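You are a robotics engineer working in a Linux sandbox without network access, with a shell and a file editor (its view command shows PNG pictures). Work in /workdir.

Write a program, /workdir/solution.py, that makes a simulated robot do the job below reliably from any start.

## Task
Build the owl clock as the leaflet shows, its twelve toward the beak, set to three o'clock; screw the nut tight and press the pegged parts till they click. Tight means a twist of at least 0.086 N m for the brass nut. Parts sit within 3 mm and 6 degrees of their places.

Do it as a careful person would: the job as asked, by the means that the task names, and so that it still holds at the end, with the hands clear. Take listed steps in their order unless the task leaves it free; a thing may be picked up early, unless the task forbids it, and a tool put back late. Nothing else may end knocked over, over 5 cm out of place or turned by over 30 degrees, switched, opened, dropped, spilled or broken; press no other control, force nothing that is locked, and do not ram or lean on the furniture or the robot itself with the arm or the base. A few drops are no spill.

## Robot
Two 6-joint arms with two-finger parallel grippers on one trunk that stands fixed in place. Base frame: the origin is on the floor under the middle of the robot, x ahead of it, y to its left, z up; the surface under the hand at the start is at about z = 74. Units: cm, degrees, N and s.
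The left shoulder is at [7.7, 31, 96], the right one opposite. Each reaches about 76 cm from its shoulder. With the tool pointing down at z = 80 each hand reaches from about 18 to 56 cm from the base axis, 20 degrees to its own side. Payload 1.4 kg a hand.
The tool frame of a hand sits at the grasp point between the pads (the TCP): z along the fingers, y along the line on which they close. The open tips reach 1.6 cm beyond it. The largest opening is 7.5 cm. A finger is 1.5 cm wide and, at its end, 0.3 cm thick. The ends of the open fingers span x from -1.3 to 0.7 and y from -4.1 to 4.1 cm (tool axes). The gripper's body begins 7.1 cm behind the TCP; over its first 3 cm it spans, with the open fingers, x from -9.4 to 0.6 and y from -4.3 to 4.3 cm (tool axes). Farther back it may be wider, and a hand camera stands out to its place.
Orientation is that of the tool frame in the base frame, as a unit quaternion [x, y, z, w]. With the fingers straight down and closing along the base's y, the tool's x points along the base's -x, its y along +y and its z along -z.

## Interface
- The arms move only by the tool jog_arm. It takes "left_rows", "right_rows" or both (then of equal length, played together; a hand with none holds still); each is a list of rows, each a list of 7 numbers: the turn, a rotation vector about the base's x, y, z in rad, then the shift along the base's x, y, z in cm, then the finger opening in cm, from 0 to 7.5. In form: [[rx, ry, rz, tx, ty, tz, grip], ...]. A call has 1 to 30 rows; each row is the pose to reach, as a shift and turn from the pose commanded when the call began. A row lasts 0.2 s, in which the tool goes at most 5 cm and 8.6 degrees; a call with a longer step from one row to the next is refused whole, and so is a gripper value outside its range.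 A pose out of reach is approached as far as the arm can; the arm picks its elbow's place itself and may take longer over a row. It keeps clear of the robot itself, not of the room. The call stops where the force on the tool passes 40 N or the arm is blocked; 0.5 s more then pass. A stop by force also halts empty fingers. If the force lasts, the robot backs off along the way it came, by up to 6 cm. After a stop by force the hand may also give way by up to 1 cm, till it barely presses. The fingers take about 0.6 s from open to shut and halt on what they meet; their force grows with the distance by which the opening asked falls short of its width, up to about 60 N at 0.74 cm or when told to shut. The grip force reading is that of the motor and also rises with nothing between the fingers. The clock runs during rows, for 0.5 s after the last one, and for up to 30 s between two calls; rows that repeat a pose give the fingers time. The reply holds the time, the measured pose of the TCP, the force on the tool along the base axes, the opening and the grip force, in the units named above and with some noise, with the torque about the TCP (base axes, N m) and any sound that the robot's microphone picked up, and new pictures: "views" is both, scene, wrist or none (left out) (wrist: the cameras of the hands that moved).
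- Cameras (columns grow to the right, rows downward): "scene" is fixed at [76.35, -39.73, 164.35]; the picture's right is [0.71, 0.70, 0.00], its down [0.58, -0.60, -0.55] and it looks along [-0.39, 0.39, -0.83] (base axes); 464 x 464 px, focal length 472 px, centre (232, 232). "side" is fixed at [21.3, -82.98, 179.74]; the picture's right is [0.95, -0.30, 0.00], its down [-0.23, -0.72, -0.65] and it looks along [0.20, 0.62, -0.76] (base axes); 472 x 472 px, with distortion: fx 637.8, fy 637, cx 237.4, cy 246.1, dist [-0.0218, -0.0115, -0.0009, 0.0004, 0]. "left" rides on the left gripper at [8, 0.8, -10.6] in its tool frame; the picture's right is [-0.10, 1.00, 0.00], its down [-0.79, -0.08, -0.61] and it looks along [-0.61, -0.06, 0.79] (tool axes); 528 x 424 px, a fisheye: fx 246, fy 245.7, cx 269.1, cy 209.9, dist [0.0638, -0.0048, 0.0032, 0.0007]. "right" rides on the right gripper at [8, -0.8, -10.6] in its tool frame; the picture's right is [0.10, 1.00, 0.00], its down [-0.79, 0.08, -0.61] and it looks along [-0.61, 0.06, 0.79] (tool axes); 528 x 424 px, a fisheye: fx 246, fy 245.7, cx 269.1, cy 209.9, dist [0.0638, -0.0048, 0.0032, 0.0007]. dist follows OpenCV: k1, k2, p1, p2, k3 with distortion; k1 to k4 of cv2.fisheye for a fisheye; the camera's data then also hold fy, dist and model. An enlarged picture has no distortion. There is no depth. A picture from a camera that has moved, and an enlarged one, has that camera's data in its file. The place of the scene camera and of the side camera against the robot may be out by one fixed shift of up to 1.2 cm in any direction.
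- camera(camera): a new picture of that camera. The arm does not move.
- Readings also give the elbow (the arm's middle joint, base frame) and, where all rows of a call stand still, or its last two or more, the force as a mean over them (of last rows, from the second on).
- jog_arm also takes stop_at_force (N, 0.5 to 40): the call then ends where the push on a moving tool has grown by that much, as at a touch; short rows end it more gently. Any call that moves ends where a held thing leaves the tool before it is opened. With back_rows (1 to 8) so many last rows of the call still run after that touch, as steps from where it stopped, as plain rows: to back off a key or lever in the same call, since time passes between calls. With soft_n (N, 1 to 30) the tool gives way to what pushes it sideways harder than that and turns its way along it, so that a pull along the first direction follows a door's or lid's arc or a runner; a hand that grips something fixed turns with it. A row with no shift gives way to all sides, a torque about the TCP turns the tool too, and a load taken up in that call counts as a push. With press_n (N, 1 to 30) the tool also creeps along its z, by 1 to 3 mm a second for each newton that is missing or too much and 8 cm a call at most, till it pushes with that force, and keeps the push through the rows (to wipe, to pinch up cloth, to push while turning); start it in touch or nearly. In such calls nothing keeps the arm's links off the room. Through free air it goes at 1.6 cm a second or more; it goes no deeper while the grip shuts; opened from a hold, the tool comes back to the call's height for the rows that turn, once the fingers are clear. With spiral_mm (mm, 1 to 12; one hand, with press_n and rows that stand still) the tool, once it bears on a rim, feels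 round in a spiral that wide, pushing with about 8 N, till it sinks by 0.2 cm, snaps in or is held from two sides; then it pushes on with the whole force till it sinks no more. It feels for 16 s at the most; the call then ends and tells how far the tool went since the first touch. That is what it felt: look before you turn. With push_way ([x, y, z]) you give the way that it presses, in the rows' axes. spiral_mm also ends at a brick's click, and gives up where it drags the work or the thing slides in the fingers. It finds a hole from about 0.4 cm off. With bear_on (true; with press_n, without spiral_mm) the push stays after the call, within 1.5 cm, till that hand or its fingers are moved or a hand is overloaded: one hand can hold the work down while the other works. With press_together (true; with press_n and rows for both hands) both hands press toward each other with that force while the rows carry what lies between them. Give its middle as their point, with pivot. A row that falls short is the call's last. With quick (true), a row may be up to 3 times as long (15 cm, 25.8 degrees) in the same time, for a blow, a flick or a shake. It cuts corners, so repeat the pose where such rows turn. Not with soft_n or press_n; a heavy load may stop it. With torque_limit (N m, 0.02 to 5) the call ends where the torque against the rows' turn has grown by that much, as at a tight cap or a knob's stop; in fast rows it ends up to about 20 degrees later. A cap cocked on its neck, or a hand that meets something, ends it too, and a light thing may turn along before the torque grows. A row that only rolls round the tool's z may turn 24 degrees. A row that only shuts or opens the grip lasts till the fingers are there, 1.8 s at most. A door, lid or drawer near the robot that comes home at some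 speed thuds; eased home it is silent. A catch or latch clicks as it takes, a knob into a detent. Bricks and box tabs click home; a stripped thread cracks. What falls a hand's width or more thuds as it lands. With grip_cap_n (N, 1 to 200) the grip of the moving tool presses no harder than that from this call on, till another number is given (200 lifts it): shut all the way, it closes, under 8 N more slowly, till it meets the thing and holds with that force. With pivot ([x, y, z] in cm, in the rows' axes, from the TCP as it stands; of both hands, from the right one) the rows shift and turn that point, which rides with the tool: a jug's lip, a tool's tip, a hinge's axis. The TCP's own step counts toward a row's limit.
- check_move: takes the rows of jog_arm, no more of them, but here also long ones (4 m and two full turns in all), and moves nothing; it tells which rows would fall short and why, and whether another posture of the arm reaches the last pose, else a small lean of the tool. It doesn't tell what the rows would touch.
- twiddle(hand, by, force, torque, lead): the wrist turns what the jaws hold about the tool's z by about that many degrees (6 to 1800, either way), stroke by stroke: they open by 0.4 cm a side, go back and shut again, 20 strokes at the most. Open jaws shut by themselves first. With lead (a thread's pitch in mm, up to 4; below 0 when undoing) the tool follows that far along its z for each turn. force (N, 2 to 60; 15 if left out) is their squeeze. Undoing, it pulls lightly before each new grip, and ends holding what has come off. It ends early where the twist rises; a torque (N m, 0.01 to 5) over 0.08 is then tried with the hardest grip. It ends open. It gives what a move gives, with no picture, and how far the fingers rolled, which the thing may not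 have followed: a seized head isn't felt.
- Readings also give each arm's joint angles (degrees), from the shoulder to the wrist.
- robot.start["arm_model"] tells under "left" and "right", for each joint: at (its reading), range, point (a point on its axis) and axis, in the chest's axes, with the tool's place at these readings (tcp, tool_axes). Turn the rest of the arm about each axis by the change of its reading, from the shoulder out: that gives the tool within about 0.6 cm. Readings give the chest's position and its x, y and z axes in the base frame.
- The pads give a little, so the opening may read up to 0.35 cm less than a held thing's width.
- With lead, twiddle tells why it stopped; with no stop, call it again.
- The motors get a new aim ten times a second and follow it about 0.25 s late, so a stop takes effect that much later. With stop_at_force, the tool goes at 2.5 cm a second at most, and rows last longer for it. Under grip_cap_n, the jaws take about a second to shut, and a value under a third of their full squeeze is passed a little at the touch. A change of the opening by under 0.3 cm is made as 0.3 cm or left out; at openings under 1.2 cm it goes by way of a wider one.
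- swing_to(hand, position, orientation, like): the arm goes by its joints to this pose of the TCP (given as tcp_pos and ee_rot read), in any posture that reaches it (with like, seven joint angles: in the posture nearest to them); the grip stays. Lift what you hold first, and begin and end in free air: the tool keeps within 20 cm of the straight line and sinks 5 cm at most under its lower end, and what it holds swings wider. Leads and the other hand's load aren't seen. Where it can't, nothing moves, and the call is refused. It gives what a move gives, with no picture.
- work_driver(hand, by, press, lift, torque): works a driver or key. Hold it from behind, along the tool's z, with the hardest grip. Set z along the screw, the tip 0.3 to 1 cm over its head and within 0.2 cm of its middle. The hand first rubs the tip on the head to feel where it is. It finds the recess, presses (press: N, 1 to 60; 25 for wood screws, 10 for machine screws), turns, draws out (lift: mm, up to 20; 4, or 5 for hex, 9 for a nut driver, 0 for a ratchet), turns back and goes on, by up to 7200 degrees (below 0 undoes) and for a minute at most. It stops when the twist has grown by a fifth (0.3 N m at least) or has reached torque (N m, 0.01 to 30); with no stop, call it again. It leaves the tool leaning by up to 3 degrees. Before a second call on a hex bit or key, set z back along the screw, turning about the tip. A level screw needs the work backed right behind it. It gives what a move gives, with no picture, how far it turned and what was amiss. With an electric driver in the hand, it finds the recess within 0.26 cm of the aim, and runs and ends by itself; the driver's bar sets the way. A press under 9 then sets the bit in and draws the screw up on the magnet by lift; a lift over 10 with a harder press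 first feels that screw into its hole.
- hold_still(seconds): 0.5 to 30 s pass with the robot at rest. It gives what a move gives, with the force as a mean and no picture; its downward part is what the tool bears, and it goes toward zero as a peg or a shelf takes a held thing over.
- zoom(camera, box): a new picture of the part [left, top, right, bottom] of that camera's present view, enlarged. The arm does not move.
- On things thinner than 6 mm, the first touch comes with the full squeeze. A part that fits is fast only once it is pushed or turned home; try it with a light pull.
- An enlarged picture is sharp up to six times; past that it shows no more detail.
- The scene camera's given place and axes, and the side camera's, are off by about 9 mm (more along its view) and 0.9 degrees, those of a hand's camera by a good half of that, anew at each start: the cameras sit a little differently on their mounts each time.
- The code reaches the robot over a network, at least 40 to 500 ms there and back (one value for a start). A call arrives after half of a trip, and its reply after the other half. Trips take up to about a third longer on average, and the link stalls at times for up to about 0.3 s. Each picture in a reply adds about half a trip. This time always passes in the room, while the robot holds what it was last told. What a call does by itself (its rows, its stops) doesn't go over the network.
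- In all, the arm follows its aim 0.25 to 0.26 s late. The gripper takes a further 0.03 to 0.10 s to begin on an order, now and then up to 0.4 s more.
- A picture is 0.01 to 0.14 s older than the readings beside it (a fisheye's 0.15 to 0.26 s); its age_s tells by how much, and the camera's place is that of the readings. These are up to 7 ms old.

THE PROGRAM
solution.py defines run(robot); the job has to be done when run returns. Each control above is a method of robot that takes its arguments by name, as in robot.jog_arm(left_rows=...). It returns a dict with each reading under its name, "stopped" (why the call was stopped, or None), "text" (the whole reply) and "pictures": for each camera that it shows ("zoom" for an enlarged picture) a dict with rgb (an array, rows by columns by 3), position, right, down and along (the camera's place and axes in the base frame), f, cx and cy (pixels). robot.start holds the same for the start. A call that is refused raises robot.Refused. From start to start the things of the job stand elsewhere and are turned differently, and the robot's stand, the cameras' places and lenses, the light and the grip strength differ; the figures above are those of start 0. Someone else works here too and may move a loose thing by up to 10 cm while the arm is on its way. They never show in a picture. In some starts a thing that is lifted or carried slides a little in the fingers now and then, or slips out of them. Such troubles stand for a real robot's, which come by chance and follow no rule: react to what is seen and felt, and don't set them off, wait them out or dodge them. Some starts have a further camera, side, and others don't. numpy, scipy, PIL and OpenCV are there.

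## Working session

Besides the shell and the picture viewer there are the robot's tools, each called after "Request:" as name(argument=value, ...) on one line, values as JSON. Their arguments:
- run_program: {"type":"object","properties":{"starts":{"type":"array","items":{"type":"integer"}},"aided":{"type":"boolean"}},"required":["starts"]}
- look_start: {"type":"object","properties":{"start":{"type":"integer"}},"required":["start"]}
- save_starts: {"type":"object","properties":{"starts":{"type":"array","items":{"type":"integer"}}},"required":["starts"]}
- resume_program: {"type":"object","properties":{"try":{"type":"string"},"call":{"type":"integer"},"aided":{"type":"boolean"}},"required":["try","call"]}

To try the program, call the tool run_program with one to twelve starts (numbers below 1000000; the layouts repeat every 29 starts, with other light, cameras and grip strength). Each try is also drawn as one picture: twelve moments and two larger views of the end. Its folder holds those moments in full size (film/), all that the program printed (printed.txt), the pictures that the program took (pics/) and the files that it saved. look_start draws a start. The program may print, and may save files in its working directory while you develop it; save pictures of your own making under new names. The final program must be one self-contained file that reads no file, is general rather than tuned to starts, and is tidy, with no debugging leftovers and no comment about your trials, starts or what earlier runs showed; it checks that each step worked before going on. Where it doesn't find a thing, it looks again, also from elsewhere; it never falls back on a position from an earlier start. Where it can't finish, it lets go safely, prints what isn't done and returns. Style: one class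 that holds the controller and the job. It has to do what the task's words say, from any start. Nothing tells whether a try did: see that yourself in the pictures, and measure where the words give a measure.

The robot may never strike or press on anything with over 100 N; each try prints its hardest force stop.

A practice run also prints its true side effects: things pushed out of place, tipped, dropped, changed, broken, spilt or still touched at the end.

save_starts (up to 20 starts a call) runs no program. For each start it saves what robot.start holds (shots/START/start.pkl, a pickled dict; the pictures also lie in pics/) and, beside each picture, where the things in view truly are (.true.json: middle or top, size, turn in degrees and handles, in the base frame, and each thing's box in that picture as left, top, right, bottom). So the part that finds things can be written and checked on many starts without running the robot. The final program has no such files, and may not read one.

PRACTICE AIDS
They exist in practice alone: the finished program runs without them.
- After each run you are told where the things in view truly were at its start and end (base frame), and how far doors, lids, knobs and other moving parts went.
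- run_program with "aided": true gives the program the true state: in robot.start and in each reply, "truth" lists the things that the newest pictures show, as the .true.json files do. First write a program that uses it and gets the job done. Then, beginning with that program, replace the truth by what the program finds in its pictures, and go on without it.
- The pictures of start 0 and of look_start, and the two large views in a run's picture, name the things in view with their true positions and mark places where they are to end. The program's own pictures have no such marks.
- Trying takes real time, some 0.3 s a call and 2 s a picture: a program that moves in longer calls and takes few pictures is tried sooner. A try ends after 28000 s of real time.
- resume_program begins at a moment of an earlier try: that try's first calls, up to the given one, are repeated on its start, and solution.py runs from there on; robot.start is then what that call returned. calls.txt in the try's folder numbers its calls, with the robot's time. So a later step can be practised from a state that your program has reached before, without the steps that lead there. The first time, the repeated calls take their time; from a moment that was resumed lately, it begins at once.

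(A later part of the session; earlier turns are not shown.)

```bash
cd /workdir; cat src/h_job.py
```

```text
    # -------------------------------------------------------------- the job

    def bring(self, job):
        """Makes the next move with a part for a step. Returns whether it has come onto its peg."""
        self.seek(job.kind, self.lost_at)
        parts = [part for part in self.named(job.kind) if not part.done]
        parts = [part for part in parts if part.on] or parts
        job.misses += 1
        if parts[-1].kind in STANDING or job.misses % 6 == 0:
            self.upset(job, parts[-1])
            return False
        plan = min((self.plan(job, part) for part in parts), key=lambda plan: plan.cost)
        log('plan', plan.part.kind, plan.arm.hand, plan.grasp.lean / DEG, plan.cost, six(self.place(plan.part))[[0, 1, 5]],
            plan.spot is not None and six(plan.spot)[[0, 1, 5]])
        if not np.isfinite(plan.cost):
            if any(np.isfinite(self.placing_costs(arm, job, plan.part)[0]).any() for arm in self.arms):
                self.drag(job, plan.part)
            else:
                self.shift_board()
            return False
        job.tried.append((plan.arm, plan.grasp))
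        self.pick(plan.arm, plan.part, plan.grasp)
        job.misses = 0
        if plan.spot is not None:
            self.lay_down(plan.arm, plan.spot)
            return False
        self.clicked = False
        try:
            self.thread_on(plan.arm, job, plan.turn)
        except InterruptedError:
            if not self.clicked:
                raise
        job.part = plan.part
        self.drive_home(plan.arm, job)
        if not (self.clicked or self.is_on_peg(plan.arm, job)):
            job.part = None
            raise InterruptedError(f'the {job.kind} has not gone onto its peg')
        if job.kind != 'nut':
            self.let_go(plan.arm, self.board)
            self.rise(plan.arm, 3)
        return True

    def find_on_seat(self, job):
        """Checks a step's part from where the hand is, and if need be from other sides."""
        arm = self.working
        for turn in (None, -40, 40):
            if turn:
                arm.grip = 7.5
                self.go_to_view(arm, self.viewpoint(arm, self.goal_of(job)[:3, 3], 3, 85, turn * DEG))
            seat = self.check_seat(arm, job)
            if seat:
                return seat
        return None

    def true_up(self, job):
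        """Takes a part that is still loose on its peg and turns it till it points the right way."""
        costs = [self.placing_costs(arm, job, job.part)[0] for arm in self.arms]
        index, best = np.unravel_index(np.argmin(costs), np.shape(costs))
        arm = self.arms[index]
        self.take(arm, job.part, GRASPS[job.kind][best])
        for _ in range(4):
            turn = wrap(yaw_of(self.goal_of(job)) - yaw_of(self.place(job.part)))
            log('true up', turn / DEG, rel(self, job.kind))
            if abs(turn) < DEG:
                break
            self.turn_held(arm, turn, 0, .5)
            self.measure_held(arm)
        if job.clicks:
            self.drive_home(arm, job)
        self.relax(arm)
        self.let_go(arm, self.board)
        self.rise(arm, 3)

    def make_fast(self, job):
        """Sees to it that a part on its peg has clicked home, sits low and points the right way."""
        if job.kind == 'face':
            self.named('movement')[0].model = SHAFT_ABOVE_FACE
        if job.kind == 'nut':
            return self.screw_nut(job)
        for attempt in range(6):
            seat, loose = self.find_on_seat(job), job.clicks and not self.clicked
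            if not seat and not (loose and attempt == 0 and job.kind in POINTERS):
                self.lose(job.part, 'is not on its peg')
            if seat and (loose or not job.clicks) and abs(seat.turn) > (2 + .6 * attempt) * DEG:
                self.true_up(job)
            elif loose and attempt > 1 and job.kind in FLAT and self.lost_at is not None:
                job.part.kind, job.part = 'overturned ' + job.kind, None
                raise InterruptedError(f'the {job.kind} does not click, and may be upside down')
            elif loose or seat.height > .25 and job.kind in TOPS:
                self.press_from_above(job)
            elif seat.height < .25:
                if abs(seat.turn) > 6 * DEG:
                    self.flaws.append(f'the {job.kind} has clicked home {abs(seat.turn) / DEG:.0f} degrees askew')
                return
        raise RuntimeError(f'the {job.kind} does not go home')

    def tick_off(self, job):
        """Marks a step as done. A clock hand is from now on taken to be centred on the shaft."""
        part = job.part
        part.done, part.z = True, job.place[2, 3]
        if job.kind in POINTERS:
            seat = flat(*self.goal_of(job)[:3, 3], yaw_of(self.place(part)))
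            self.put(part, seat, self.named('movement')[0], .008)
            self.spread[part.slots[2:4], part.slots[2:4]] += [(2 * DEG) ** 2, .04 ** 2]

    def install(self, job):
        """Does one step of the leaflet, and goes on after setbacks."""
        for _ in range(30):
            with going_on():
                self.empty_hand()
                if job.part or self.bring(job):
                    self.make_fast(job)
                    return self.tick_off(job)
        raise RuntimeError(f'the {job.kind} cannot be put in its place')

    def prepare_board(self):
        for _ in range(4):
            with going_on():
                return self.shift_board()

    def withdraw(self):
        """Lets go of what is held, and takes the hand away from the work."""
        for _ in range(3):
            with contextlib.suppress(*TROUBLES, self.robot.Refused):
                self.empty_hand()
                return self.park(self.working)

    def build(self):
        try:
            self.survey()
            self.prepare_board()
            for job in self.steps:
                self.install(job)
            print(', but '.join(['The owl clock is built', *self.flaws]) + '.')
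        except (*TROUBLES, self.robot.Refused) as reason:
            left = [job.kind for job in self.steps if not (job.part and job.part.done)]
            print(f'Giving up: {reason}. Not done: {", ".join(left)}.')
        self.withdraw()


def run(robot):
    OwlClockBuilder(robot).build()
```

```bash
cd /workdir; cat src/g_handling.py
```

```text
    # -------------------------------------------------------------- taking and laying down

    def lose(self, part, reason):
        if part is not self.board:
            self.forget(part)
        raise InterruptedError(f'the {part.kind} {reason}')

    def reach_for(self, arm, part, tool, height):
        """Brings the tool down from a height to a pose that is given in a part's frame, correcting by sight."""
        planned = self.place(part)
        self.travel(arm, raised(planned @ tool, 5))
        if part.on or part is self.board:
            self.look_at_board(arm)
        if not self.look_at(arm, part, 1.8):
            self.lose(part, 'is not where it was')
        change = step_between(planned, self.place(part))
        if np.linalg.norm(change[:2]) > 1.2 or abs(change[5]) > 12 * DEG:
            raise InterruptedError(f'the {part.kind} lies a little elsewhere')
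        self.approach(arm, self.place(part) @ tool, height)
        if not (self.look_at(arm, part) or self.look_at(arm, part, 1.)):
            self.lose(part, 'has gone from under the hand')
        self.come_down(arm, self.place(part) @ tool, height)

    def hold(self, arm, part):
        part.taken = part.in_hand = inverse(self.tool(arm)) @ self.place(part)
        part.width, part.slid, arm.holds = arm.gap, False, part

    def take(self, arm, part, grasp):
        """Shuts the fingers on a part with a grasp."""
        arm.grip = opening = self.opening(part, grasp)
        self.reach_for(arm, part, grasp.tool, grasp.high - grasp.low + .6)
        log('gripping at', six(inverse(self.place(part) @ grasp.tool) @ self.tool(arm)))
        self.set_grip(arm, 0, grip_cap_n=CARRY_GRIP)
        self.loosen(part, .3)
        self.look_at(arm, part, .6)
        aside = step_between(self.tool(arm), self.place(part) @ grasp.tool)[0]
        log('gap', arm.gap, grasp.width, aside)
        if not -.5 < arm.gap - grasp.width < .3 or abs(aside) > .65:
            self.set_grip(arm, opening)
            raise InterruptedError(f'the fingers have missed the {part.kind}')
        self.hold(arm, part)

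    def look_at_held(self, arm, picture=None):
        if not self.measure_held(arm, picture):
            raise InterruptedError(f'the {arm.holds.kind} has slid in the fingers')

    def pick(self, arm, part, grasp):
        self.take(arm, part, grasp)
        self.rise(arm, 1.8)
        self.look_at_held(arm)
        log('lifted', six(grasp.tool @ part.taken), six(grasp.tool @ part.in_hand), SCORES[-1:])

    def let_go(self, arm, on=None, spare=1.):
        part = arm.holds
        place = self.place(part)
        arm.holds = None
        self.put(part, place, on, .3)
        self.set_grip(arm, arm.gap + spare)

    def lay_down(self, arm, spot):
        """Lays the held part down at a spot. One that was turned, or doesn't show there, has to be found anew."""
        part, bad_spots = arm.holds, self.bad_spots
        self.bad_spots = np.vstack([bad_spots, spot[:2, 3]])
        self.travel(arm, raised(spot @ inverse(part.in_hand), 2.5))
        self.measure_held(arm)
        self.approach(arm, spot @ inverse(part.in_hand), .8)
        self.dip(arm, (self.place(part) - spot)[2, 3] + .2)
        self.let_go(arm)
        part.z, self.bad_spots = TABLE, bad_spots
        self.rise(arm, 3)
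        if spot[2, 2] < .9 or not self.look_at(arm, part, 1.2):
            self.forget(part)
        if spot[2, 2] < .9 and own_kind(part.kind) in FLAT:
            self.sweep(self.plan_sweep(apply(spot, corners_of(part.model)), [bearing((0, 0), spot[:2, 2])], 2.))

    def put_aside(self, arm):
        """Lays the held part on the nearest free spot that the hand reaches, to be examined anew."""
        part = arm.holds
        grasp = Record(tool=inverse(part.in_hand), width=part.width)
        spots = self.free_spots(part, np.arange(0, 360, 20) * DEG)
        costs = self.grasp_costs(arm, [grasp], raised(spots, .2), self.surroundings(part), 1.1)[:, 0]
        costs += np.linalg.norm((spots - self.place(part))[:, :2, 3], axis=1) / 15
        self.lay_down(arm, spots[costs.argmin()])
        self.forget(part)

    def drag(self, job, part):
        """Slides a part that no grasp reaches along with the fingertips."""
        plan = self.plan_drag(job, part)
        job.drags.append(plan.way if plan else 0.)
        if plan is None:
            self.lose(part, 'is hard to get at')
        arm, touch, z = plan.arm, plan.touch, self.place(part)[2, 3]
        arm.grip = touch.width
        self.reach_for(arm, part, touch.tool, 1.6)
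        self.push(arm, 4)
        path = self.line(arm, self.tool(arm), plan.spot @ touch.tool)
        self.glide(arm, [q + self.strain(arm, 4, q) for q in path], speed=1.)
        log('dragged', arm.hand, touch.cost, touch.lean / DEG, six(self.place(part)), six(self.tool(arm) @ inverse(touch.tool)), force(self, arm))
        moved = self.tool(arm) @ inverse(touch.tool)
        self.put(part, flat(*moved[:2, 3], z, yaw_of(moved)), part.on)
        self.relax(arm)
        self.rise(arm, 4)
        if not self.look_at(arm, part, 1.8):
            self.lose(part, 'has not kept up with the fingertips')

    def sweep(self, plan):
        """Draws the fingertips level through the place where a thing stands, to push it over or along."""
        if not np.isfinite(plan.cost):
            return
        arm, arm.grip = plan.arm, 0.
        self.travel(arm, raised(plan.start, 5), 83)
        self.approach(arm, plan.start, 1.5)
        self.come_down(arm, plan.start, 1.5, .4)
        self.shift(arm, plan.end, speed=.8)
        log('swept', arm.hand, plan.way / DEG, plan.cost, six(plan.start), six(inverse(plan.end) @ self.tool(arm)))
        self.rise(arm, 4)

    def upset(self, job, part):
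        """Gives a push to a part that stands on edge, or that may do so or lean on something."""
        def plan():
            return self.plan_sweep(apply(self.place(part), corners_of(part.model)), ways, height, part)

        ways = [way for way in np.arange(0, 360, 30) * DEG if not job.drags or abs(np.sin(way - job.drags[-1])) > .7]
        height = (1.4, .5)[len(job.drags) % 2]
        if part.kind in STANDING:
            ways, height = yaw_of(self.place(part)) + np.array([0, np.pi]), 1.9
        first = plan()
        job.drags.append(first.way)
        if np.isfinite(first.cost):
            self.go_to_view(first.arm, raised(first.start, 5))
            self.look_at(first.arm, part, 1.2)
            self.sweep(plan())
        self.forget(part)

    def shift_board(self):
        """Where pegs lie out of reach, takes the board by its frame and slides it a little."""
        plan = self.plan_board_shift()
        if plan is None:
            return
        arm, tool = plan.arm, plan.grasp.tool
        self.take(arm, self.board, plan.grasp)
        try:
            self.shift(arm, plan.spot @ tool, 1.)
            lag = step_between(self.place(self.board), plan.spot)
            self.shift(arm, nudge(plan.spot, lag * [1, 1, 0, 0, 0, 1]) @ tool, 1.)
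            log('board shifted', lag / UNITS, step_between(self.place(self.board), plan.spot) / UNITS)
            self.relax(arm)
        finally:
            self.let_go(arm)
            self.board.z = TABLE
        self.seek_board(arm)

    def empty_hand(self):
        """After a setback, gets rid of what the working hand holds, or takes note that it is gone."""
        arm = self.working
        part = arm.holds
        if part is None:
            return
        if any(part is job.part for job in self.steps):
            self.let_go(arm, self.board)
            self.rise(arm, 3)
        elif arm.gap < part.width - .35:
            self.forget(part)
            arm.holds = None
        else:
            self.put_aside(arm)

    # -------------------------------------------------------------- fitting a part

    def shaft_marks(self):
        """The things that show where the shaft is: the movement, and the hands that sit on it."""
        return [thing for kind in ('movement', *POINTERS) for thing in self.named(kind) if thing.done]

    def look_at_work(self, arm, job):
        """Measures the board, the held part and, if it is to go on the shaft, what shows of that."""
        part, before = arm.holds, self.goal_of(job)
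        if not self.look_at_board(arm):
            self.rise(arm, 3)
            self.seek_board(arm)
            return False
        goal = self.goal_of(job)
        picture = self.snap(arm, np.vstack([self.bounds(part, 1), apply(goal, stack(circle(2.5), 0))]))
        self.look_at_held(arm, picture)
        for thing in self.shaft_marks() if job.top > 6 else [self.board]:
            self.measure(arm, picture, thing)
            note('mark', thing.kind, SCORES[-1], FITS[0].step / UNITS, self.state[thing.slots], (self.goal_of(job) - goal)[:3, 3])
        tips = apply(inverse(part.in_hand), self.hand_points(arm, arm.gap))[:, 2].min()
        if tips < -.15 or part.slid and job.kind in POINTERS + ('cap',):
            raise InterruptedError(f'the {job.kind} has slid in the fingers')
        note('look', SCORES[-3:], six(inverse(part.taken) @ part.in_hand))
        return np.linalg.norm((goal - before)[:2, 3]) < 1

    def mouth(self, job, turn):
        """The part's pose where it just meets its peg or shaft."""
        return raised(self.goal_of(job) @ flat(yaw=turn), job.top - job.place[2, 3])

    def depth(self, arm, job):
        """How far the held part has passed the top of its peg or shaft."""
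        return (self.mouth(job, 0) - self.place(arm.holds))[2, 3]

    def tool_for(self, arm, place):
        """The tool's pose with the held part at a place, tilted a little if the arm would be too stretched."""
        outward = flat(*place[:3, 3], bearing(arm.shoulder, place[:3, 3]))
        tools = outward @ spin(1, np.linspace(0, -3, 13) * DEG) @ inverse(outward) @ place @ inverse(arm.holds.in_hand)
        return next((tool for tool in tools if self.solve(arm, tool)[1] > 1.2), tools[-1])

    def come_over_peg(self, arm, job, turn):
        """Carries the held part to 2 cm above its peg."""
        for _ in range(4):
            tool = self.tool_for(arm, self.mouth(job, turn))
            if min(self.room(arm, raised(tool, height)) for height in (job.place[2, 3] - job.top, 2)) < -.04:
                break
            self.travel(arm, raised(tool, 2))
            if self.look_at_work(arm, job):
                return
        raise InterruptedError(f'the {job.kind} cannot be put in as it is held')

    def thread_on(self, arm, job, turn):
        """Lowers the held part over its peg or shaft. Each miss tells where the peg is not."""
        def catches(offsets):
            distances = np.linalg.norm(OFFSETS - offsets[..., None, :], axis=-1)
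            return 1 / (1 + (distances / job.slack) ** 6)

        self.come_over_peg(arm, job, turn)
        along = flat(yaw=self.heading(self.tool(arm)))[:2, :2]
        belief = (1 + (((OFFSETS @ along + [.02, 0]) / [.09, .06]) ** 2).sum(1) / 4) ** -3
        for _ in range(12):
            chances = catches(OFFSETS) @ belief
            for count in range(12):
                aim = flat(*OFFSETS[chances.argmax()]) @ self.mouth(job, turn)
                self.approach(arm, self.tool_for(arm, aim), HOVER)
                if count == 0 and not self.look_at_work(arm, job):
                    self.come_over_peg(arm, job, turn)
                    continue
                landing = self.landing(arm, self.mouth(job, turn), arm.holds.in_hand)
                if catches(landing) @ belief > chances.max() * (.85 - .05 * count):
                    break
            else:
                raise InterruptedError('the hand does not settle over the peg')
            self.dip(arm, .7 - self.depth(arm, job))
            for newtons, least in ((4, -1), (9, .13)):
                if least < self.depth(arm, job) < job.sunk + .08 and not self.clicked:
                    self.push(arm, newtons)
            log('dip', job.kind, _, count, landing @ along, 0, self.depth(arm, job))
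            if self.depth(arm, job) > job.sunk or self.clicked:
                return
            if self.depth(arm, job) > .13:
                self.shift(arm, raised(self.tool(arm), 1), speed=.5)
            belief = belief * (1 - .85 * catches(landing))
        raise InterruptedError(f'the {job.kind} does not find its peg')

    def slide_down(self, arm, job):
        """Slides a part down its peg till it is near its seat. Where the shaft catches it, it is jiggled."""
        def way_left():
            return (self.goal_of(job) - self.place(arm.holds))[:3, 3]

        for attempt, aside in enumerate(JIGGLE if job.top > 6 else JIGGLE[:2]):
            if self.clicked or -way_left()[2] < job.stop:
                break
            if attempt and job.top > 6:
                self.shift(arm, raised(self.tool(arm), .3), speed=.3)
            beyond = min(.5, .3 * attempt + (-.05 if job.kind == 'face' else .3))
            self.shift(arm, pose(way_left() + aside - [0, 0, beyond]) @ self.tool(arm), speed=.4)
            log('slid', way_left())
        return -way_left()[2] < job.stop

    def drive_home(self, arm, job):
        """Slides the held part down its peg and presses it till it clicks, unless it is caught on the shaft."""
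        if (self.slide_down(arm, job) or job.top < 6) and job.clicks and not self.clicked:
            self.set_grip(arm, 0, grip_cap_n=FIRM_GRIP)
            self.press_home(arm, (5, 9, 13, 17, 21, 25)[:4 if job.kind in POINTERS else 6])

    def is_on_peg(self, arm, job):
        """Whether a part that has not clicked, and may have slid in the fingers, sits well down on its peg."""
        self.measure_held(arm)
        self.look_at_board(arm)
        aside = np.linalg.norm((self.place(arm.holds) - self.goal_of(job))[:2, 3])
        least = job.sunk if job.clicks else job.top - job.place[2, 3] - job.stop - .45
        log('on peg?', job.kind, SCORES[-1], aside, self.depth(arm, job), least)
        return aside < .7 and self.depth(arm, job) > least

    def press_home(self, arm, forces):
        """Presses harder and harder till it clicks."""
        for newtons in forces:
            if self.clicked:
                break
            self.push(arm, newtons)
            log('push', newtons, force(self, arm), self.tool(arm)[2, 3])
            if self.cut_short:
                break
        self.relax(arm)

    def press_from_above(self, job):
        """Presses a part that sits on its peg with the fingertips.

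        They come down on an arc that leads toward the shoulder, so they straddle the shaft across that way.
        """
        part, (top, gap) = job.part, TOPS[job.kind]
        here, touches = self.place(part), touch_table(0, 0, top, gap)
        on_shaft = job.kind in POINTERS + ('movement',)
        maps = [self.relief(part, margin) for margin in (.1, .4)] if job.top < 6 else []
        costs = [self.grasp_costs(arm, touches, here[None], maps, 0)[0]
                 + [(touch.lean / DEG / 12) ** 2
                    + 6 * on_shaft * abs(np.sin(yaw_of(here) + touch.heading - bearing(arm.shoulder, here[:3, 3])))
                    for touch in touches] for arm in self.arms]
        index, best = np.unravel_index(np.argmin(costs), np.shape(costs))
        arm, tool = self.arms[index], touches[best].tool
        height = max(.6, (SHAFT_TOP if on_shaft else job.top) + .4 - part.z - top)
        arm.grip = gap
        self.travel(arm, raised(here @ tool, height + 2.4))
        if not self.look_at_board(arm):
            self.seek_board(arm)
            self.travel(arm, raised(self.place(part) @ tool, height + 2.4))
        self.approach(arm, self.place(part) @ tool, height)
        self.come_down(arm, self.place(part) @ tool, height, .1)
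        self.press_home(arm, (6, 12, 17, 22, 26, 30, 34) if job.clicks else (4, 8))
        self.rise(arm, height + 2.4)

    def check_seat(self, arm, job):
        """Looks at a part on its peg. Returns how high above its seat it sits and how far it is turned."""
        part = job.part
        if not self.look_at_board(arm):
            self.seek_board(arm)
        picture = self.snap(arm, self.bounds(part, 1.5))
        if job.top > 6:
            self.measure(arm, picture, self.named('movement')[0])
        goal = self.goal_of(job)
        seat = flat(*goal[:2, 3], self.place(part)[2, 3], yaw_of(self.place(part)))
        spread = np.diag([.035, .035, .3, .01, .01, 1e-3 if part.kind in ROUND else .1]) ** 2
        guess, screens = inverse(self.camera(arm)) @ seat, self.screens(arm, part)
        turns = [0.] if part.kind in ROUND else np.arange(-8, 9) * 4 * DEG
        model = [body for body in part.model if body.lines != 'hole' or part.kind == 'nut']
        starts = (guess, inverse(self.camera(arm)) @ flat(*goal[:3, 3], yaw_of(seat)),
                  search_plane(picture, model, guess, .5, turns, screens))
        fit = max((fit_edges(picture, model, guess, spread, screens, start, FAR) for start in starts),
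                  key=lambda fit: fit.score)
        log('seat', job.kind, fit.score, fit.step / UNITS, part.z - job.place[2, 3], rel(self, job.kind))
        telling = fit.good[fit.edges.body == TWELVE_MARK].sum() if part.kind == 'face' else fit.count
        if fit.score < .5 or telling < 14 or np.linalg.norm(fit.step[:2]) > .25:
            return None
        found = nudge(seat, fit.step)
        self.put(part, flat(*found[:3, 3], yaw_of(found)), self.board, .05)
        turn = 0. if part.kind in ROUND else wrap(yaw_of(found) - yaw_of(goal))
        return Record(height=(found - goal)[2, 3], turn=turn)

    # -------------------------------------------------------------- the nut

    @staticmethod
    def heading(tool):
        return np.arctan2(-tool[0, 1], tool[1, 1])

    def plan_strokes(self, place):
        """The arm, the lean and the two headings between which the nut can be turned farthest."""
        plans = []
        for arm, lean in itertools.product(self.arms, LEANS):
            outward = bearing(arm.shoulder, place[:3, 3])
            headings = outward + np.arange(110, -111, -5) * DEG
            tool = tool_on_part(Record(x=0, y=0, heading=0, low=NUT_HOLD, high=.7), lean)
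            tools = pose(place[:3, 3]) @ spin(2, headings) @ tool
            free = np.minimum(self.room(arm, tools), self.room(arm, raised(tools, 2.5))) > .2
            runs = [[heading for _, heading in run]
                    for fits, run in itertools.groupby(zip(free, headings), lambda pair: pair[0]) if fits]
            longest = max(runs, key=len, default=[outward])
            plans.append(Record(arm=arm, lean=lean, tool=tool, outward=outward, start=longest[0], end=longest[-1]))
        return max(plans, key=lambda plan: plan.start - plan.end - 3 * plan.lean)

    def turn_to(self, strokes, heading):
        """The angle by which the hand has to turn to a heading within the strokes' range."""
        return heading - strokes.outward - wrap(self.heading(self.tool(strokes.arm)) - strokes.outward)

    def swing_round(self, arm, tool, centre, angle):
        """The joints' path that turns a tool pose by an angle about the vertical through a centre."""
        return [self.joints_for(arm, pose(centre) @ flat(yaw=turn) @ pose(-centre) @ tool)
                for turn in np.linspace(0, angle, int(abs(angle) / (6 * DEG)) + 2)]

    def turn_held(self, arm, angle, force, speed):
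        """Turns the held part about its own axis while pressing it down. Returns how far it went."""
        before = self.tool(arm)
        path = self.swing_round(arm, before, self.place(arm.holds)[:3, 3], angle)
        self.glide(arm, [q + self.strain(arm, force, q) for q in path], speed)
        return wrap(self.heading(self.tool(arm)) - self.heading(before) - angle / 2) + angle / 2

    def retake_nut(self, job, strokes, heading, grip):
        """Turns the open hand to a heading above the nut, looks at it and takes it anew."""
        def goal():
            return flat(*self.goal_of(job)[:2, 3], self.place(nut)[2, 3], heading) @ strokes.tool

        arm, nut = strokes.arm, job.part
        above, arm.grip = raised(self.tool(arm), 1.8), 4.4
        if np.linalg.norm((goal() - above)[:2, 3]) > 2:
            self.travel(arm, raised(goal(), 3))
        else:
            self.glide(arm, self.swing_round(arm, above, self.place(nut)[:3, 3], self.turn_to(strokes, heading)))
        self.approach(arm, goal(), 1.2)
        expected = nut.z
        if not self.check_seat(arm, job):
            self.find_on_seat(job) or self.lose(nut, 'is not on the shaft')
            raise InterruptedError('the nut did not show from the hand')
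        nut.z = max(job.place[2, 3], expected + .4 * (nut.z - expected))
        if np.linalg.norm(self.landing(arm, goal())) > 1.:
            raise InterruptedError('the nut is no longer under the hand')
        self.come_down(arm, goal(), 1.2, deep=nut.z + NUT_HOLD - job.place[2, 3] - .13)
        log('retake', nut.z, six(inverse(goal()) @ self.tool(arm)), rel(self, 'face'))
        self.set_grip(arm, 0, grip_cap_n=grip)
        self.put(nut, flat(*self.goal_of(job)[:2, 3], self.place(nut)[2, 3]), self.board, .05)
        self.hold(arm, nut)

    def stroke(self, job, strokes):
        """Turns the nut through one stroke, near its seat in short turns. Returns whether it is tight.

        The twist that is read includes the joints' friction, so it is set against that of earlier turns.
        """
        arm, nut, seat = strokes.arm, job.part, job.place[2, 3]
        height, firm = min(self.place(nut)[2, 3] - TABLE - seat, NUT_RUN), 0
        for _ in range(30):
            left = self.turn_to(strokes, strokes.end)
            if firm == 2 or left > -5 * DEG:
                break
            far = (height - .07) / NUT_PITCH * 2 * np.pi
            angle = max(left, -5 * DEG if firm else min(-far, -15 * DEG))
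            turned = self.turn_held(arm, angle, force=3 if height > .45 else 1, speed=3 if far > 1 else 1)
            height += turned / (2 * np.pi) * NUT_PITCH
            self.twists.append(self.reply[arm.hand + '_ft_torque'][2])
            firm = firm + 1 if height < .15 and self.twists[-1] > np.percentile(self.twists, 40) + NUT_TWIST else 0
            log('turned', round(height, 3), angle / DEG, self.twists[-1], firm, rel(self, 'nut'))
        self.relax(arm)
        self.let_go(arm, self.board, 2.)
        nut.z = seat + max(0, height)
        return firm == 2

    def slacken_nut(self, job, strokes):
        self.retake_nut(job, strokes, strokes.end, FIRM_GRIP)
        self.turn_held(strokes.arm, min(110 * DEG, strokes.start - strokes.end), 0, 1)
        self.relax(strokes.arm)
        self.let_go(strokes.arm, self.board, 2.)
        self.rise(strokes.arm, 3)

    def screw_nut(self, job):
        """Screws the nut down stroke by stroke, and sees to it that the face under it stays true.

        The fingers slip on the nut before the thread takes harm.
        """
        strokes = self.plan_strokes(self.goal_of(job))
        face = next(step for step in self.steps if step.kind == 'face')
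        arm, grip, seat = strokes.arm, NUT_GRIP, job.place[2, 3]
        for _ in range(int(20 * np.pi / (strokes.start - strokes.end + .1)) + 8):
            if arm.holds is None:
                self.retake_nut(job, strokes, strokes.start, grip)
            tight = self.stroke(job, strokes)
            if job.part.z <= seat:
                grip = min(grip + 5, FIRM_GRIP)
            if job.part.z > seat + .15:
                continue
            self.rise(arm, 3)
            found = self.find_on_seat(face)
            if found and abs(found.turn) > (4.5 if tight else 2.5) * DEG:
                if tight:
                    self.slacken_nut(job, strokes)
                self.true_up(face)
            elif tight:
                return
        raise RuntimeError('the nut does not get tight')
```

```bash
cd /workdir; cat src/c_task.py; cat lg.py; python lg.py runs/040_start67 1150 1430 | cut -c1-220 | head -220
```

```text
# ------------------------------------------------------------------ grasps and places

def grasp_table(kind):
    """Ways to hold a part: the point between the pads, the fingers' heading, the width, the
    heights between which the pads bear, and a cost."""
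    def ways(x, y, headings, width, low, high, cost=0.):
        return [Record(x=x, y=y, heading=h * DEG, width=width, low=low, high=high, cost=cost) for h in headings]

    any_way = range(0, 360, 15)
    if kind == 'board':
        return [way for x, h in ((0, 90), (0, 270), (2, 0), (-2, 180)) for way in ways(x, 0, [h], 6.04, 1.35, 1.83)]
    if kind == 'wing':
        return ways(0, 0, (90, 270), 3.53, .17, .9)
    if kind == 'foot':
        return ways(0, -.35, (0, 180), 2.88, .17, .85) + ways(0, -1.05, (90, 270), 3.66, .17, .85, 1)
    if kind == 'beak':
        return (ways(0, -.53, (0, 180), 2.81, .2, 1.2, .3) + ways(-.22, .24, (64.3, 244.3), 2.49, .2, 1.2)
                + ways(.22, .24, (115.7, 295.7), 2.49, .2, 1.2))
    if kind == 'movement':
        return ways(0, 0, (90, 270), 5.1, 1.12, 1.6) + ways(0, 0, any_way, .99, 1.95, 2.7, 4.5)
    if kind == 'face':
        return [way for h in any_way for side in (-90, 90)
                for way in ways(5.8 * np.cos(h * DEG), 5.8 * np.sin(h * DEG), [h + side], .6, .58, 1.3)]
    if kind in POINTERS:
        askew = [abs(np.cos(h * DEG)) for h in any_way]
        return [way for h, share in zip(any_way, askew)
                for way in ways(0, 0, [h], 1.57, *((.17, .75, share) if share < .6 else (.36, .75, 3)))]
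    width, high = dict(eye=(5.2, .9), pupil=(2.39, .95), nut=(2.4, .75), cap=(1.29, .75))[kind]
    return ways(0, 0, any_way, width, .17, high)


def tool_on_part(way, lean):
    """The tool's pose in the part's frame, with the pads' bearing patch centred on the grasp point."""
    profile = np.array([[.796, 0, -1.222], [.779, 0, 1.47], [-.292, 0, 1.508], [-1.378, 0, .272]])
    ahead, _, up = apply(upright(0, 0, 0, lean=lean), profile).T
    tip = up.argmin()
    level = up[tip] + .6 * (way.high - way.low)
    middle = (np.interp(level, up[tip::-1], ahead[tip::-1]) + np.interp(level, up[tip:], ahead[tip:])) / 2
    return flat(way.x, way.y, way.low, way.heading) @ upright(-middle, 0, -up[tip], lean=lean)


LEANS = np.array([0, 8, 16, 24, 32, 39, 45, 51]) * DEG
GRASPS = {kind: [Record(**vars(way), lean=lean, tool=tool_on_part(way, lean))
                 for way in grasp_table(kind) for lean in LEANS] for kind in MODELS if kind not in FALLEN}


def waist_grasp(kind, heading, lean):
    """A grasp of a pupil or cap so near the fingertips that they stay off the table at any lean."""
    height, width = apply(resting(kind), [0, 0, WAIST])[2], np.ptp(MODELS[kind][0].corners[:, 1])
    return Record(heading=heading, width=width, low=0., high=height + .3, lean=lean, cost=0.,
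                  tool=upright(0, 0, height, heading, lean) @ pose((-.27, 0, -1.24)))


# A fallen part turns by a quarter or more when it is taken leaning backward and set down leaning far forward.
TAKING_LEANS, SETTING_LEANS = np.array([-39, 8, 24, 39]) * DEG, np.array([51, 60, 68]) * DEG
GRASPS |= {kind: [waist_grasp(kind, heading * DEG, lean) for heading in range(0, 360, 15 if kind in ROUND else 180)
                  for lean in TAKING_LEANS if kind in ROUND or heading == 0 or lean > 0]
           for kind in FALLEN if kind not in STANDING}
FLAT = 'wing', 'foot', 'beak', 'hour', 'minute'
GRASPS |= {'overturned ' + kind: [Record(**vars(way), lean=lean, tool=tool_on_part(way, lean))
                                  for way in grasp_table(kind) if way.cost <= 1 for lean in TAKING_LEANS]
           for kind in FLAT}


def setting_grasp(model, grasp, lean):
    """The pose at which the tool, turned to a new lean, stands a part on its edge where it could also lie."""
    tool = upright(0, 0, 0, lean=lean)
    corners = np.vstack([apply(tool @ inverse(grasp.tool), corners_of(model)),
                         apply(raised(tool, -.1), finger_points(0))])
    ahead, _, low = corners[corners[:, 2].argmin()]
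    stand = flat(*middle_of(model), 0, grasp.heading) @ flat(model[0].radius - ahead, 0, -low)
    return Record(width=grasp.width, tool=stand @ tool)


def touch_table(x, y, z, gap):
    """Ways to set the fingertips on a point of a part."""
    ways = [Record(x=x, y=y, heading=heading * DEG, width=gap, low=z, high=z) for heading in range(0, 360, 15)]
    return [Record(**vars(way), lean=lean, tool=tool_on_part(way, lean)) for way in ways for lean in LEANS]


def finger_points(*gaps):
    """Points on the fingers at these openings, in the tool's frame."""
    return np.vstack([FINGER_POINTS * [1, side, 1] + [0, side * gap / 2, 0] for gap in gaps for side in (-1, 1)])


def drag_touches(model, way):
    """Ways to slide a part in a direction of its own frame: with the fingers behind it, or their tips in a hole."""
    along = flat(*middle_of(model), 0, way + np.pi)
    behind, aside, up = apply(inverse(along), np.vstack([body.points for body in model])).T
    touches = [touch for touch in touch_table(0, 0, .1, 1.) if abs(np.sin(touch.heading)) < .8]
    for touch in touches:
        x, _, z = apply(touch.tool, finger_points(touch.width)).T
        offset = behind[np.abs(aside) < 1].max() + max(.45 - x[z < .4].min(), -x[z < up.max()].min())
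        touch.tool, touch.cost = along @ flat(offset) @ touch.tool, 3 * abs(np.sin(touch.heading))
    holes = [body.middle - [0, 0, .1] for body in model if body.lines == 'hole' and body.radius < .7]
    return touches + [Record(**vars(touch), cost=8.) for middle in holes for touch in touch_table(*middle, 0.)[1::3]
                      if touch.lean > 20 * DEG]


SHAFT_TOP = 6.4


def step(kind, x, y, z, top=SHAFT_TOP, yaw=0.):
    """One step of the leaflet: a part's place on the board and the top of the peg or shaft that it goes over.

    slack is how far off it may land, sunk how far past the top it is surely on, and stop how high
    above its place it may stand before it is pressed or let go.
    """
    return Record(kind=kind, place=flat(x, y, z, yaw), top=top, part=None, tried=[], drags=[], misses=0,
                  clicks=kind not in ('eye', 'face', 'nut'), sunk=.23 if kind == 'cap' else .3,
                  slack=dict(movement=.1, face=.25, nut=.2, hour=.12, minute=.08, cap=.07).get(kind, .14),
                  stop=dict(eye=.2, face=.3, nut=.95).get(kind, .5))


def leaflet_steps():
    return [step('wing', 8.8, .7, 1.2, 2.1), step('wing', -8.8, .7, 1.2, 2.1),
            step('foot', 3.4, -8.1, 1.2, 2.1), step('foot', -3.4, -8.1, 1.2, 2.1),
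            step('beak', 0, 8.3, 1.2, 2.1),
            step('eye', 3.6, 11.5, 1.2, 2.9), step('eye', -3.6, 11.5, 1.2, 2.9),
            step('pupil', 3.6, 11.5, 2.1, 2.9), step('pupil', -3.6, 11.5, 2.1, 2.9),
            step('movement', 0, 0, 1.2, 1.83), step('face', 0, 0, 2.8), step('nut', 0, 0, 3.2),
            step('hour', 0, 0, 4.1, yaw=-90 * DEG), step('minute', 0, 0, 4.95), step('cap', 0, 0, 5.8)]


# For a press from above: the height of a part's top, and the opening that straddles its peg or shaft.
TOPS = dict(wing=(.9, 1.2), foot=(.9, 1.), beak=(1.2, 0.), eye=(.9, 2.), pupil=(1.37, 0.), movement=(1.6, 3.4),
            hour=(.8, .8), minute=(.8, .7), cap=(1.1, 0.))
import sys,re
d,a,b=sys.argv[1],int(sys.argv[2]),int(sys.argv[3]);pat=sys.argv[4] if len(sys.argv)>4 else '.'
last=None
for l in open(f'runs/{d}/log.txt'):
    m=re.match(r'\[(\d+)\]',l)
    if m and a<=int(m[1])<=b and re.search(pat,l):
        s=re.sub(r'; the commanded pose.*','',re.sub(r' +',' ',l.strip())).replace('[ ','[').replace('hand out of reach, approached as far as the arm can','OOR')
        s=re.sub(r'\[\(\[.*','',s) if ' seat ' not in s else re.sub(r'\[\(\[.*\), \(','(',s)
        key=re.sub(r'[\d.-]+','',s)
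        if key!=last or 'jog_arm' not in s:print(s[:170])
        last=keyTraceback (most recent call last):
  File "/workdir/lg.py", line 4, in <module>
    for l in open(f'runs/{d}/log.txt'):
             ~~~~^^^^^^^^^^^^^^^^^^^^^
FileNotFoundError: [Errno 2] No such file or directory: 'runs/runs/040_start67/log.txt'
```

```bash
cd /workdir; python lg.py 040_start67 1000 1430 | cut -c1-200 | head -200
```

```text
[1001] dragged left 0.0 39.0 [52.44 7.2 75.59 -33.18 20.44 0.19] [53.38 8.24 75.11 -40.07 31.39 0.24] [-14.6 1.3 7.8]
[1004] plan pupil left 0.0 inf [53.19 7.16 -11.55] False
[1004] PRINT Setback: the pupil is hard to get at.
[1005] TRUTH pupil 
[1008] blob [53.69 6.55] 5.4 True overturned pupil 0.88 True [75.2] [52.78 7.2 75.24 -0.04 0.02 -0. ]
[1008] plan overturned pupil left 24.0 8.35 [52.79 7.19 -0. ] [40. -8. -160.]
[1016] gripping at [0.03 -0.1 0.04 0.27 -0.01 -0.05]
[1018] gap 2.29 2.38 0.01
[1020] lifted [-0.05 -0.05 0.14 0.27 0.26 0.01] [-0.01 -0.01 0.11 0.16 -0.65 0. ] [(0.87, 75)]
[1028] plan overturned pupil right -39.0 0.1 [40.21 -8. -160.04] [39.97 -11.97 -90.73]
[1038] gripping at [-0.05 -0.01 0.03 -0.13 -0.17 -0.17]
[1040] gap 2.31 2.38 0.12
[1042] lifted [-0.01 -0.08 0.11 -0.22 -0.09 0. ] [-0.01 -0.08 0.13 -0.42 0.1 0. ] [(0.92, 81)]
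[1049] TRUTH pupil 
[1052] blob [39.69 -11.36] 4.1 True toppled pupil 0.69 True [74.] [39.59 -11.22 73.39 -0.24 -0.71 -45.03]
[1052] plan toppled pupil right -39.0 0.05 [39.28 -11.43 -45.01] [40.29 -13.93 -31.3 ]
[1058] gripping at [-0.08 0.01 0.09 -0.24 -0.09 0.21]
[1060] gap 2.29 2.38 0.1
[1062] lifted [-0. 0.01 0.17 -0. 0.08 0.45] [-0.01 0.01 0.18 0.06 0.75 0.51] [(0.94, 59)]
[1069] TRUTH pupil 
[1072] blob [39.46 -13.32] 5.8 True pupil 0.9 True [74.] [39.52 -13.23 73.87 -0.13 0.15 0. ]
[1072] plan pupil right 0.0 3.55 [39.45 -13.27 0. ] [36. -10. 0.]
[1078] gripping at [-0.06 0.03 0.01 -0.13 0.03 -0.05]
[1080] gap 2.29 2.39 -0.0
[1082] lifted [0.01 0. 0.14 -0.07 -0.25 -0.02] [0.02 0.01 0.14 -0.07 0.63 -0.02] [(1.0, 49)]
[1089] plan pupil left 0.0 0.46 [35.93 -9.89 -0.16] False
[1100] gripping at [-0. -0.13 0.09 -0.01 0.04 0.11]
[1102] gap 2.29 2.39 0.0
[1104] lifted [0. -0. 0.13 0.06 0.09 0.21] [-0.01 -0.01 0.12 0.24 -0.28 0.21] [(1.0, 45)]
[1115] dip pupil 0 2 [-0.05 -0.08] 0 0.09
[1123] dip pupil 1 4 [-0.07 0.05] 0 0.56
[1125] push 5 [2.2 -0.6 8.4] 77.71
[1126] push 9 [3. -0.7 13.7] 77.58
[1127] jog_arm None | heard: snap
[1127] push 13 [2.1 -0.1 17.3] 77.47
[1132] seat pupil 0.83 [0.02 0.02 0.07 0.01 0.06 0. ] -0.0 [([3.57, 11.47, 2.1, 53.0], 0)]
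[1132] DONE 7 pupil 
[1132] CHECKPOINT step7
[1132] plan pupil right 0.0 3.55 [49.07 -33.47 0. ] [32. -12. 0.]
[1140] gripping at [-0.05 -0.15 0.02 -0.22 -0.18 0.21]
[1142] gap 2.31 2.39 0.02
[1144] lifted [-0.03 0. 0.07 -0.21 0.05 0.2 ] [-0.03 -0. 0.07 -0.2 0.85 0.2 ] [(1.0, 50)]
[1151] plan pupil left 8.0 0.09 [32. -12.03 -0.05] False
[1158] gripping at [-0.06 -0.03 0.07 0.04 0. 0.3 ]
[1160] gap 2.27 2.39 0.08
[1162] lifted [-0.07 -0.07 0.11 -0.08 -0.04 0.19] [-0.07 -0.07 0.09 -0.38 0.28 0.19] [(0.94, 47)]
[1162] DROP at row 22 of 30
[1163] PRINT Setback: the pupil has left the fingers.
[1164] TRUTH pupil 
[1167] blob [45.33 8.67] 5.2 True overturned pupil 0.82 True [75.2] [44.38 9.34 75.3 0.09 -0.03 -0. ]
[1167] plan overturned pupil right -39.0 5.87 [44.41 9.31 -0. ] [35.62 -8.93 127.28]
[1178] gripping at [0.37 -0.29 -0.37 0.61 -0.17 0.56]
[1180] gap 2.2 2.38 -0.46
[1182] lifted [-0.13 0. -0.58 -1.67 0.77 0.23] [-0.12 0.01 -0.51 -1.84 0.6 0.24] [(0.9, 66)]
[1190] TRUTH pupil 
[1193] blob [34.99 -8.47] 4.1 True toppled pupil 0.66 True [74.] [34.87 -8.38 73.43 -0.34 -0.94 -34.04]
[1193] plan toppled pupil right -39.0 0.03 [34.62 -8.61 -33.53] [36.29 -9.93 -31.3 ]
[1199] gripping at [-0.06 -0.11 0.06 -0.13 -0.02 0.42]
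[1201] gap 2.29 2.38 0.12
[1203] lifted [-0.05 -0.01 0.13 0.15 0.03 0.36] [-0.03 -0. 0.14 0.04 -0.04 0.23] [(0.92, 58)]
[1210] TRUTH pupil 
[1213] blob [35.48 -9.31] 5.8 True pupil 0.91 True [74.] [35.56 -9.23 73.85 -0.11 0.15 0. ]
[1213] plan pupil left 8.0 0.09 [35.48 -9.28 0. ] False
[1221] gripping at [-0.01 -0.01 -0.04 0.07 0.01 -0.02]
[1223] gap 2.31 2.39 0.02
[1225] lifted [-0.03 -0.01 0.02 0.05 0.04 -0.02] [-0.02 -0.01 0.01 -0.15 0.38 -0.02] [(0.96, 48)]
[1235] dip pupil 0 3 [0.04 -0.01] 0 0.61
[1237] push 5 [3.6 -1.4 8.9] 77.96
[1238] push 9 [0.5 0.3 13. ] 77.91
[1239] jog_arm None | heard: snap
[1239] push 13 [-1.5 0.8 17.5] 77.77
[1244] seat pupil 0.82 [-0.03 -0. -0.01 -0.05 -0.09 0. ] 0.07 ([-3.66, 11.5, 2.1, 159.0], 0)]
[1244] DONE 8 pupil 
[1244] CHECKPOINT step8
[1244] plan movement left 8.0 0.09 [42.39 28.02 -115.27] False
[1246] tab [2.39 1. 0.99 0.92]
[1250] gripping at [0.05 -0.09 0.13 0.12 0.21 -0.05]
[1252] gap 5.13 5.1 -0.01
[1254] lifted [-0.01 -0.01 0.19 0.17 0.04 -0.08] [-0. -0.01 0.17 -0.85 0.11 -0.07] [(0.93, 200)]
[1254] DROP at row 11 of 19
[1255] PRINT Setback: the movement has left the fingers.
[1256] TRUTH movement 
[1259] blob [38.13 8.71] 33.6 True movement 0.9 True [75.2] [36.85 9.56 75.79 -0.03 0.49 -90.52]
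[1259] tab [5.43 1.39 1.43 1.49]
[1259] plan movement left 0.0 0.25 [37.11 9.38 -90.49] False
[1262] surprise movement 57.19 0.98 230 [-0.18 -0.29 0.59 -0.17 0.01 0.08]
[1262] tab [8.29 1.51 1.48 1.48]
[1268] gripping at [0.16 0.03 0.32 -0.22 0.33 0.12]
[1270] gap 5.13 5.1 -0.11
[1272] lifted [0.02 0.12 0.41 0.25 -0.27 -0.14] [-0. 0.08 0.49 -0.41 0. 0.11] [(0.91, 190)]
[1281] dip movement 0 0 [-0.04 -0.03] 0 0.47
[1283] push 5 [1.7 0.2 11.6] 77.44
[1284] push 9 [3.7 -2. 14.3] 77.42
[1285] push 13 [-1.4 0. 16.9] 77.38
[1286] push 17 [-0.3 1.5 20.7] 77.34
[1287] push 21 [1.6 -0.1 25.5] 77.3
[1288] push 25 [-1.8 2.8 28.6] 77.09
[1290] SLID movement [0.03 -0. 0.24 0.29 -6.97 0.06] 0.69 0.94
[1291] on peg? movement (0.93, 138) 0.2 0.33 0.3
[1295] seat movement 0.68 [-0. -0.16 0.16 -0.84 -0.21 0.33] 0.3 [([-0.08, 0.04, 1.2, 0.0], 5)]
[1302] push 6 [-2.5 1.7 10.1] 78.89
[1303] push 12 [3.4 -0.2 16.5] 78.83
[1304] push 17 [0.3 -0.7 21.7] 78.78
[1305] push 22 [1.8 0.7 25.9] 78.72
[1306] push 26 [2.9 -0.2 30.3] 78.58
[1307] push 30 [3.3 -0.1 32.6] 78.27
[1308] jog_arm stopped in row 5 (left hand): the arm was blocked (hand on something outside)
[1308] push 34 [1.3 -0.6 4.4] 78.84
[1312] seat movement 0.57 [-0.07 -0.19 -0.18 -0.81 -1.79 -0.75] 0.46 [([-0.08, 0.04, 1.2, 0.0], 5)]
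[1316] re-aim [1.68 -0.16 3.67 0.52 5.57 -0.11]
[1319] re-aim [2.08 -0.08 3.65 0.46 5.61 0.08]
[1326] push 6 [-1.9 2.6 9.8] 78.88
[1327] push 12 [3.6 -2. 17. ] 78.84
[1328] push 17 [1.1 0.9 21. ] 78.8
[1329] push 22 [-1.5 2.3 26.4] 78.78
[1330] push 26 [-0.6 0.8 29.3] 78.49
[1331] push 30 [-1.3 3.5 34.2] 78.26
[1332] jog_arm stopped in row 5 (left hand): the arm was blocked (hand on something outside)
[1332] push 34 [0.6 -0.7 3.4] 78.86
[1336] seat movement 0.57 [-0.09 -0.2 0.04 -1.2 -1.65 0.05] 0.28 [([-0.08, 0.04, 1.2, 0.0], 5)]
[1340] re-aim [2.04 -0.06 3.59 0.64 5.63 -0.12]
[1347] push 6 [-0.2 1.2 10.8] 78.89
[1348] push 12 [1.4 -0.4 16.4] 78.83
[1349] push 17 [3.2 -0.5 21.9] 78.8
[1350] push 22 [0.3 1.6 26.4] 78.78
[1351] push 26 [2.2 1.7 29.9] 78.54
[1352] push 30 [2.4 1.6 33.2] 78.27
[1353] jog_arm stopped in row 5 (left hand): the arm was blocked (hand on something outside)
[1353] push 34 [1. -0.7 3.1] 78.84
[1357] seat movement 0.56 [-0.09 -0.19 -0.01 -0.91 -1.91 0.04] 0.32 [([-0.09, -0.05, 1.2, 0.0], 5)]
[1365] push 6 [0.6 -0.5 11.2] 78.87
[1366] push 12 [1.1 -0.1 17. ] 78.83
[1367] push 17 [0.4 0.8 21.4] 78.8
[1368] push 22 [1.1 1.4 27.1] 78.73
[1369] push 26 [2.5 -0.8 30.2] 78.62
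[1370] push 30 [4.4 -1.8 32.9] 78.28
[1371] jog_arm stopped in row 5 (left hand): the arm was blocked (hand on something outside)
[1371] push 34 [1.7 -0.6 2.6] 78.83
[1375] seat movement 0.56 [-0.08 -0.21 -0.03 -1.29 -1.46 -0.12] 0.31 [([-0.09, -0.05, 1.2, 0.0], 5)]
[1379] re-aim [1.72 -0.03 3.55 0.44 5.43 -0.22]
[1386] push 6 [-1.9 2.6 11.4] 78.88
[1387] push 12 [-0.8 1.4 16.1] 78.84
[1388] push 17 [1.1 -1.1 22.2] 78.81
[1389] push 22 [-0.5 0.6 27.2] 78.77
[1390] push 26 [2.7 2.4 29.2] 78.5
[1391] push 30 [0.6 1.8 32.5] 78.25
[1392] jog_arm stopped in row 5 (left hand): the arm was blocked (hand on something outside)
[1392] push 34 [0.8 -0.2 3.6] 78.86
[1396] seat movement 0.55 [-0.08 -0.21 0.01 -1.24 -1.71 -0.06] 0.28 [([-0.09, -0.05, 1.2, 0.0], 5)]
[1400] re-aim [1.87 -0.3 3.59 0.55 5.37 0.11]
[1403] re-aim [1.86 -0.01 3.6 0.6 5.55 -0.07]
[1410] push 6 [-1.8 2.2 10.4] 78.89
[1411] push 12 [1.4 -0.2 16.1] 78.85
[1412] push 17 [1.7 0. 21.3] 78.82
[1413] push 22 [1.4 1.6 27.3] 78.75
[1414] push 26 [1.2 1.7 29.4] 78.46
[1415] push 30 [0.1 1.4 33.5] 78.28
[1416] jog_arm stopped in row 5 (left hand): the arm was blocked (hand on something outside)
[1416] push 34 [0. -0.2 3.3] 78.86
[1419] PRINT GAVE UP movement the movement does not go home 
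[1419] PRINT Giving up: the movement does not go home. Not done: movement, face, nut, hour, minute, cap.
[1422] PRINT END {'wing': [[1.2, 0.0], [1.2, 0.0]], 'foot': [[1.2, 0.0], [1.2, 0.0]], 'beak': [[1.2, 0.0]], 'eye': [[1.2, -119.0], [1.2, -29.0]], 'pupil': [[2.1, 53.0], [
```

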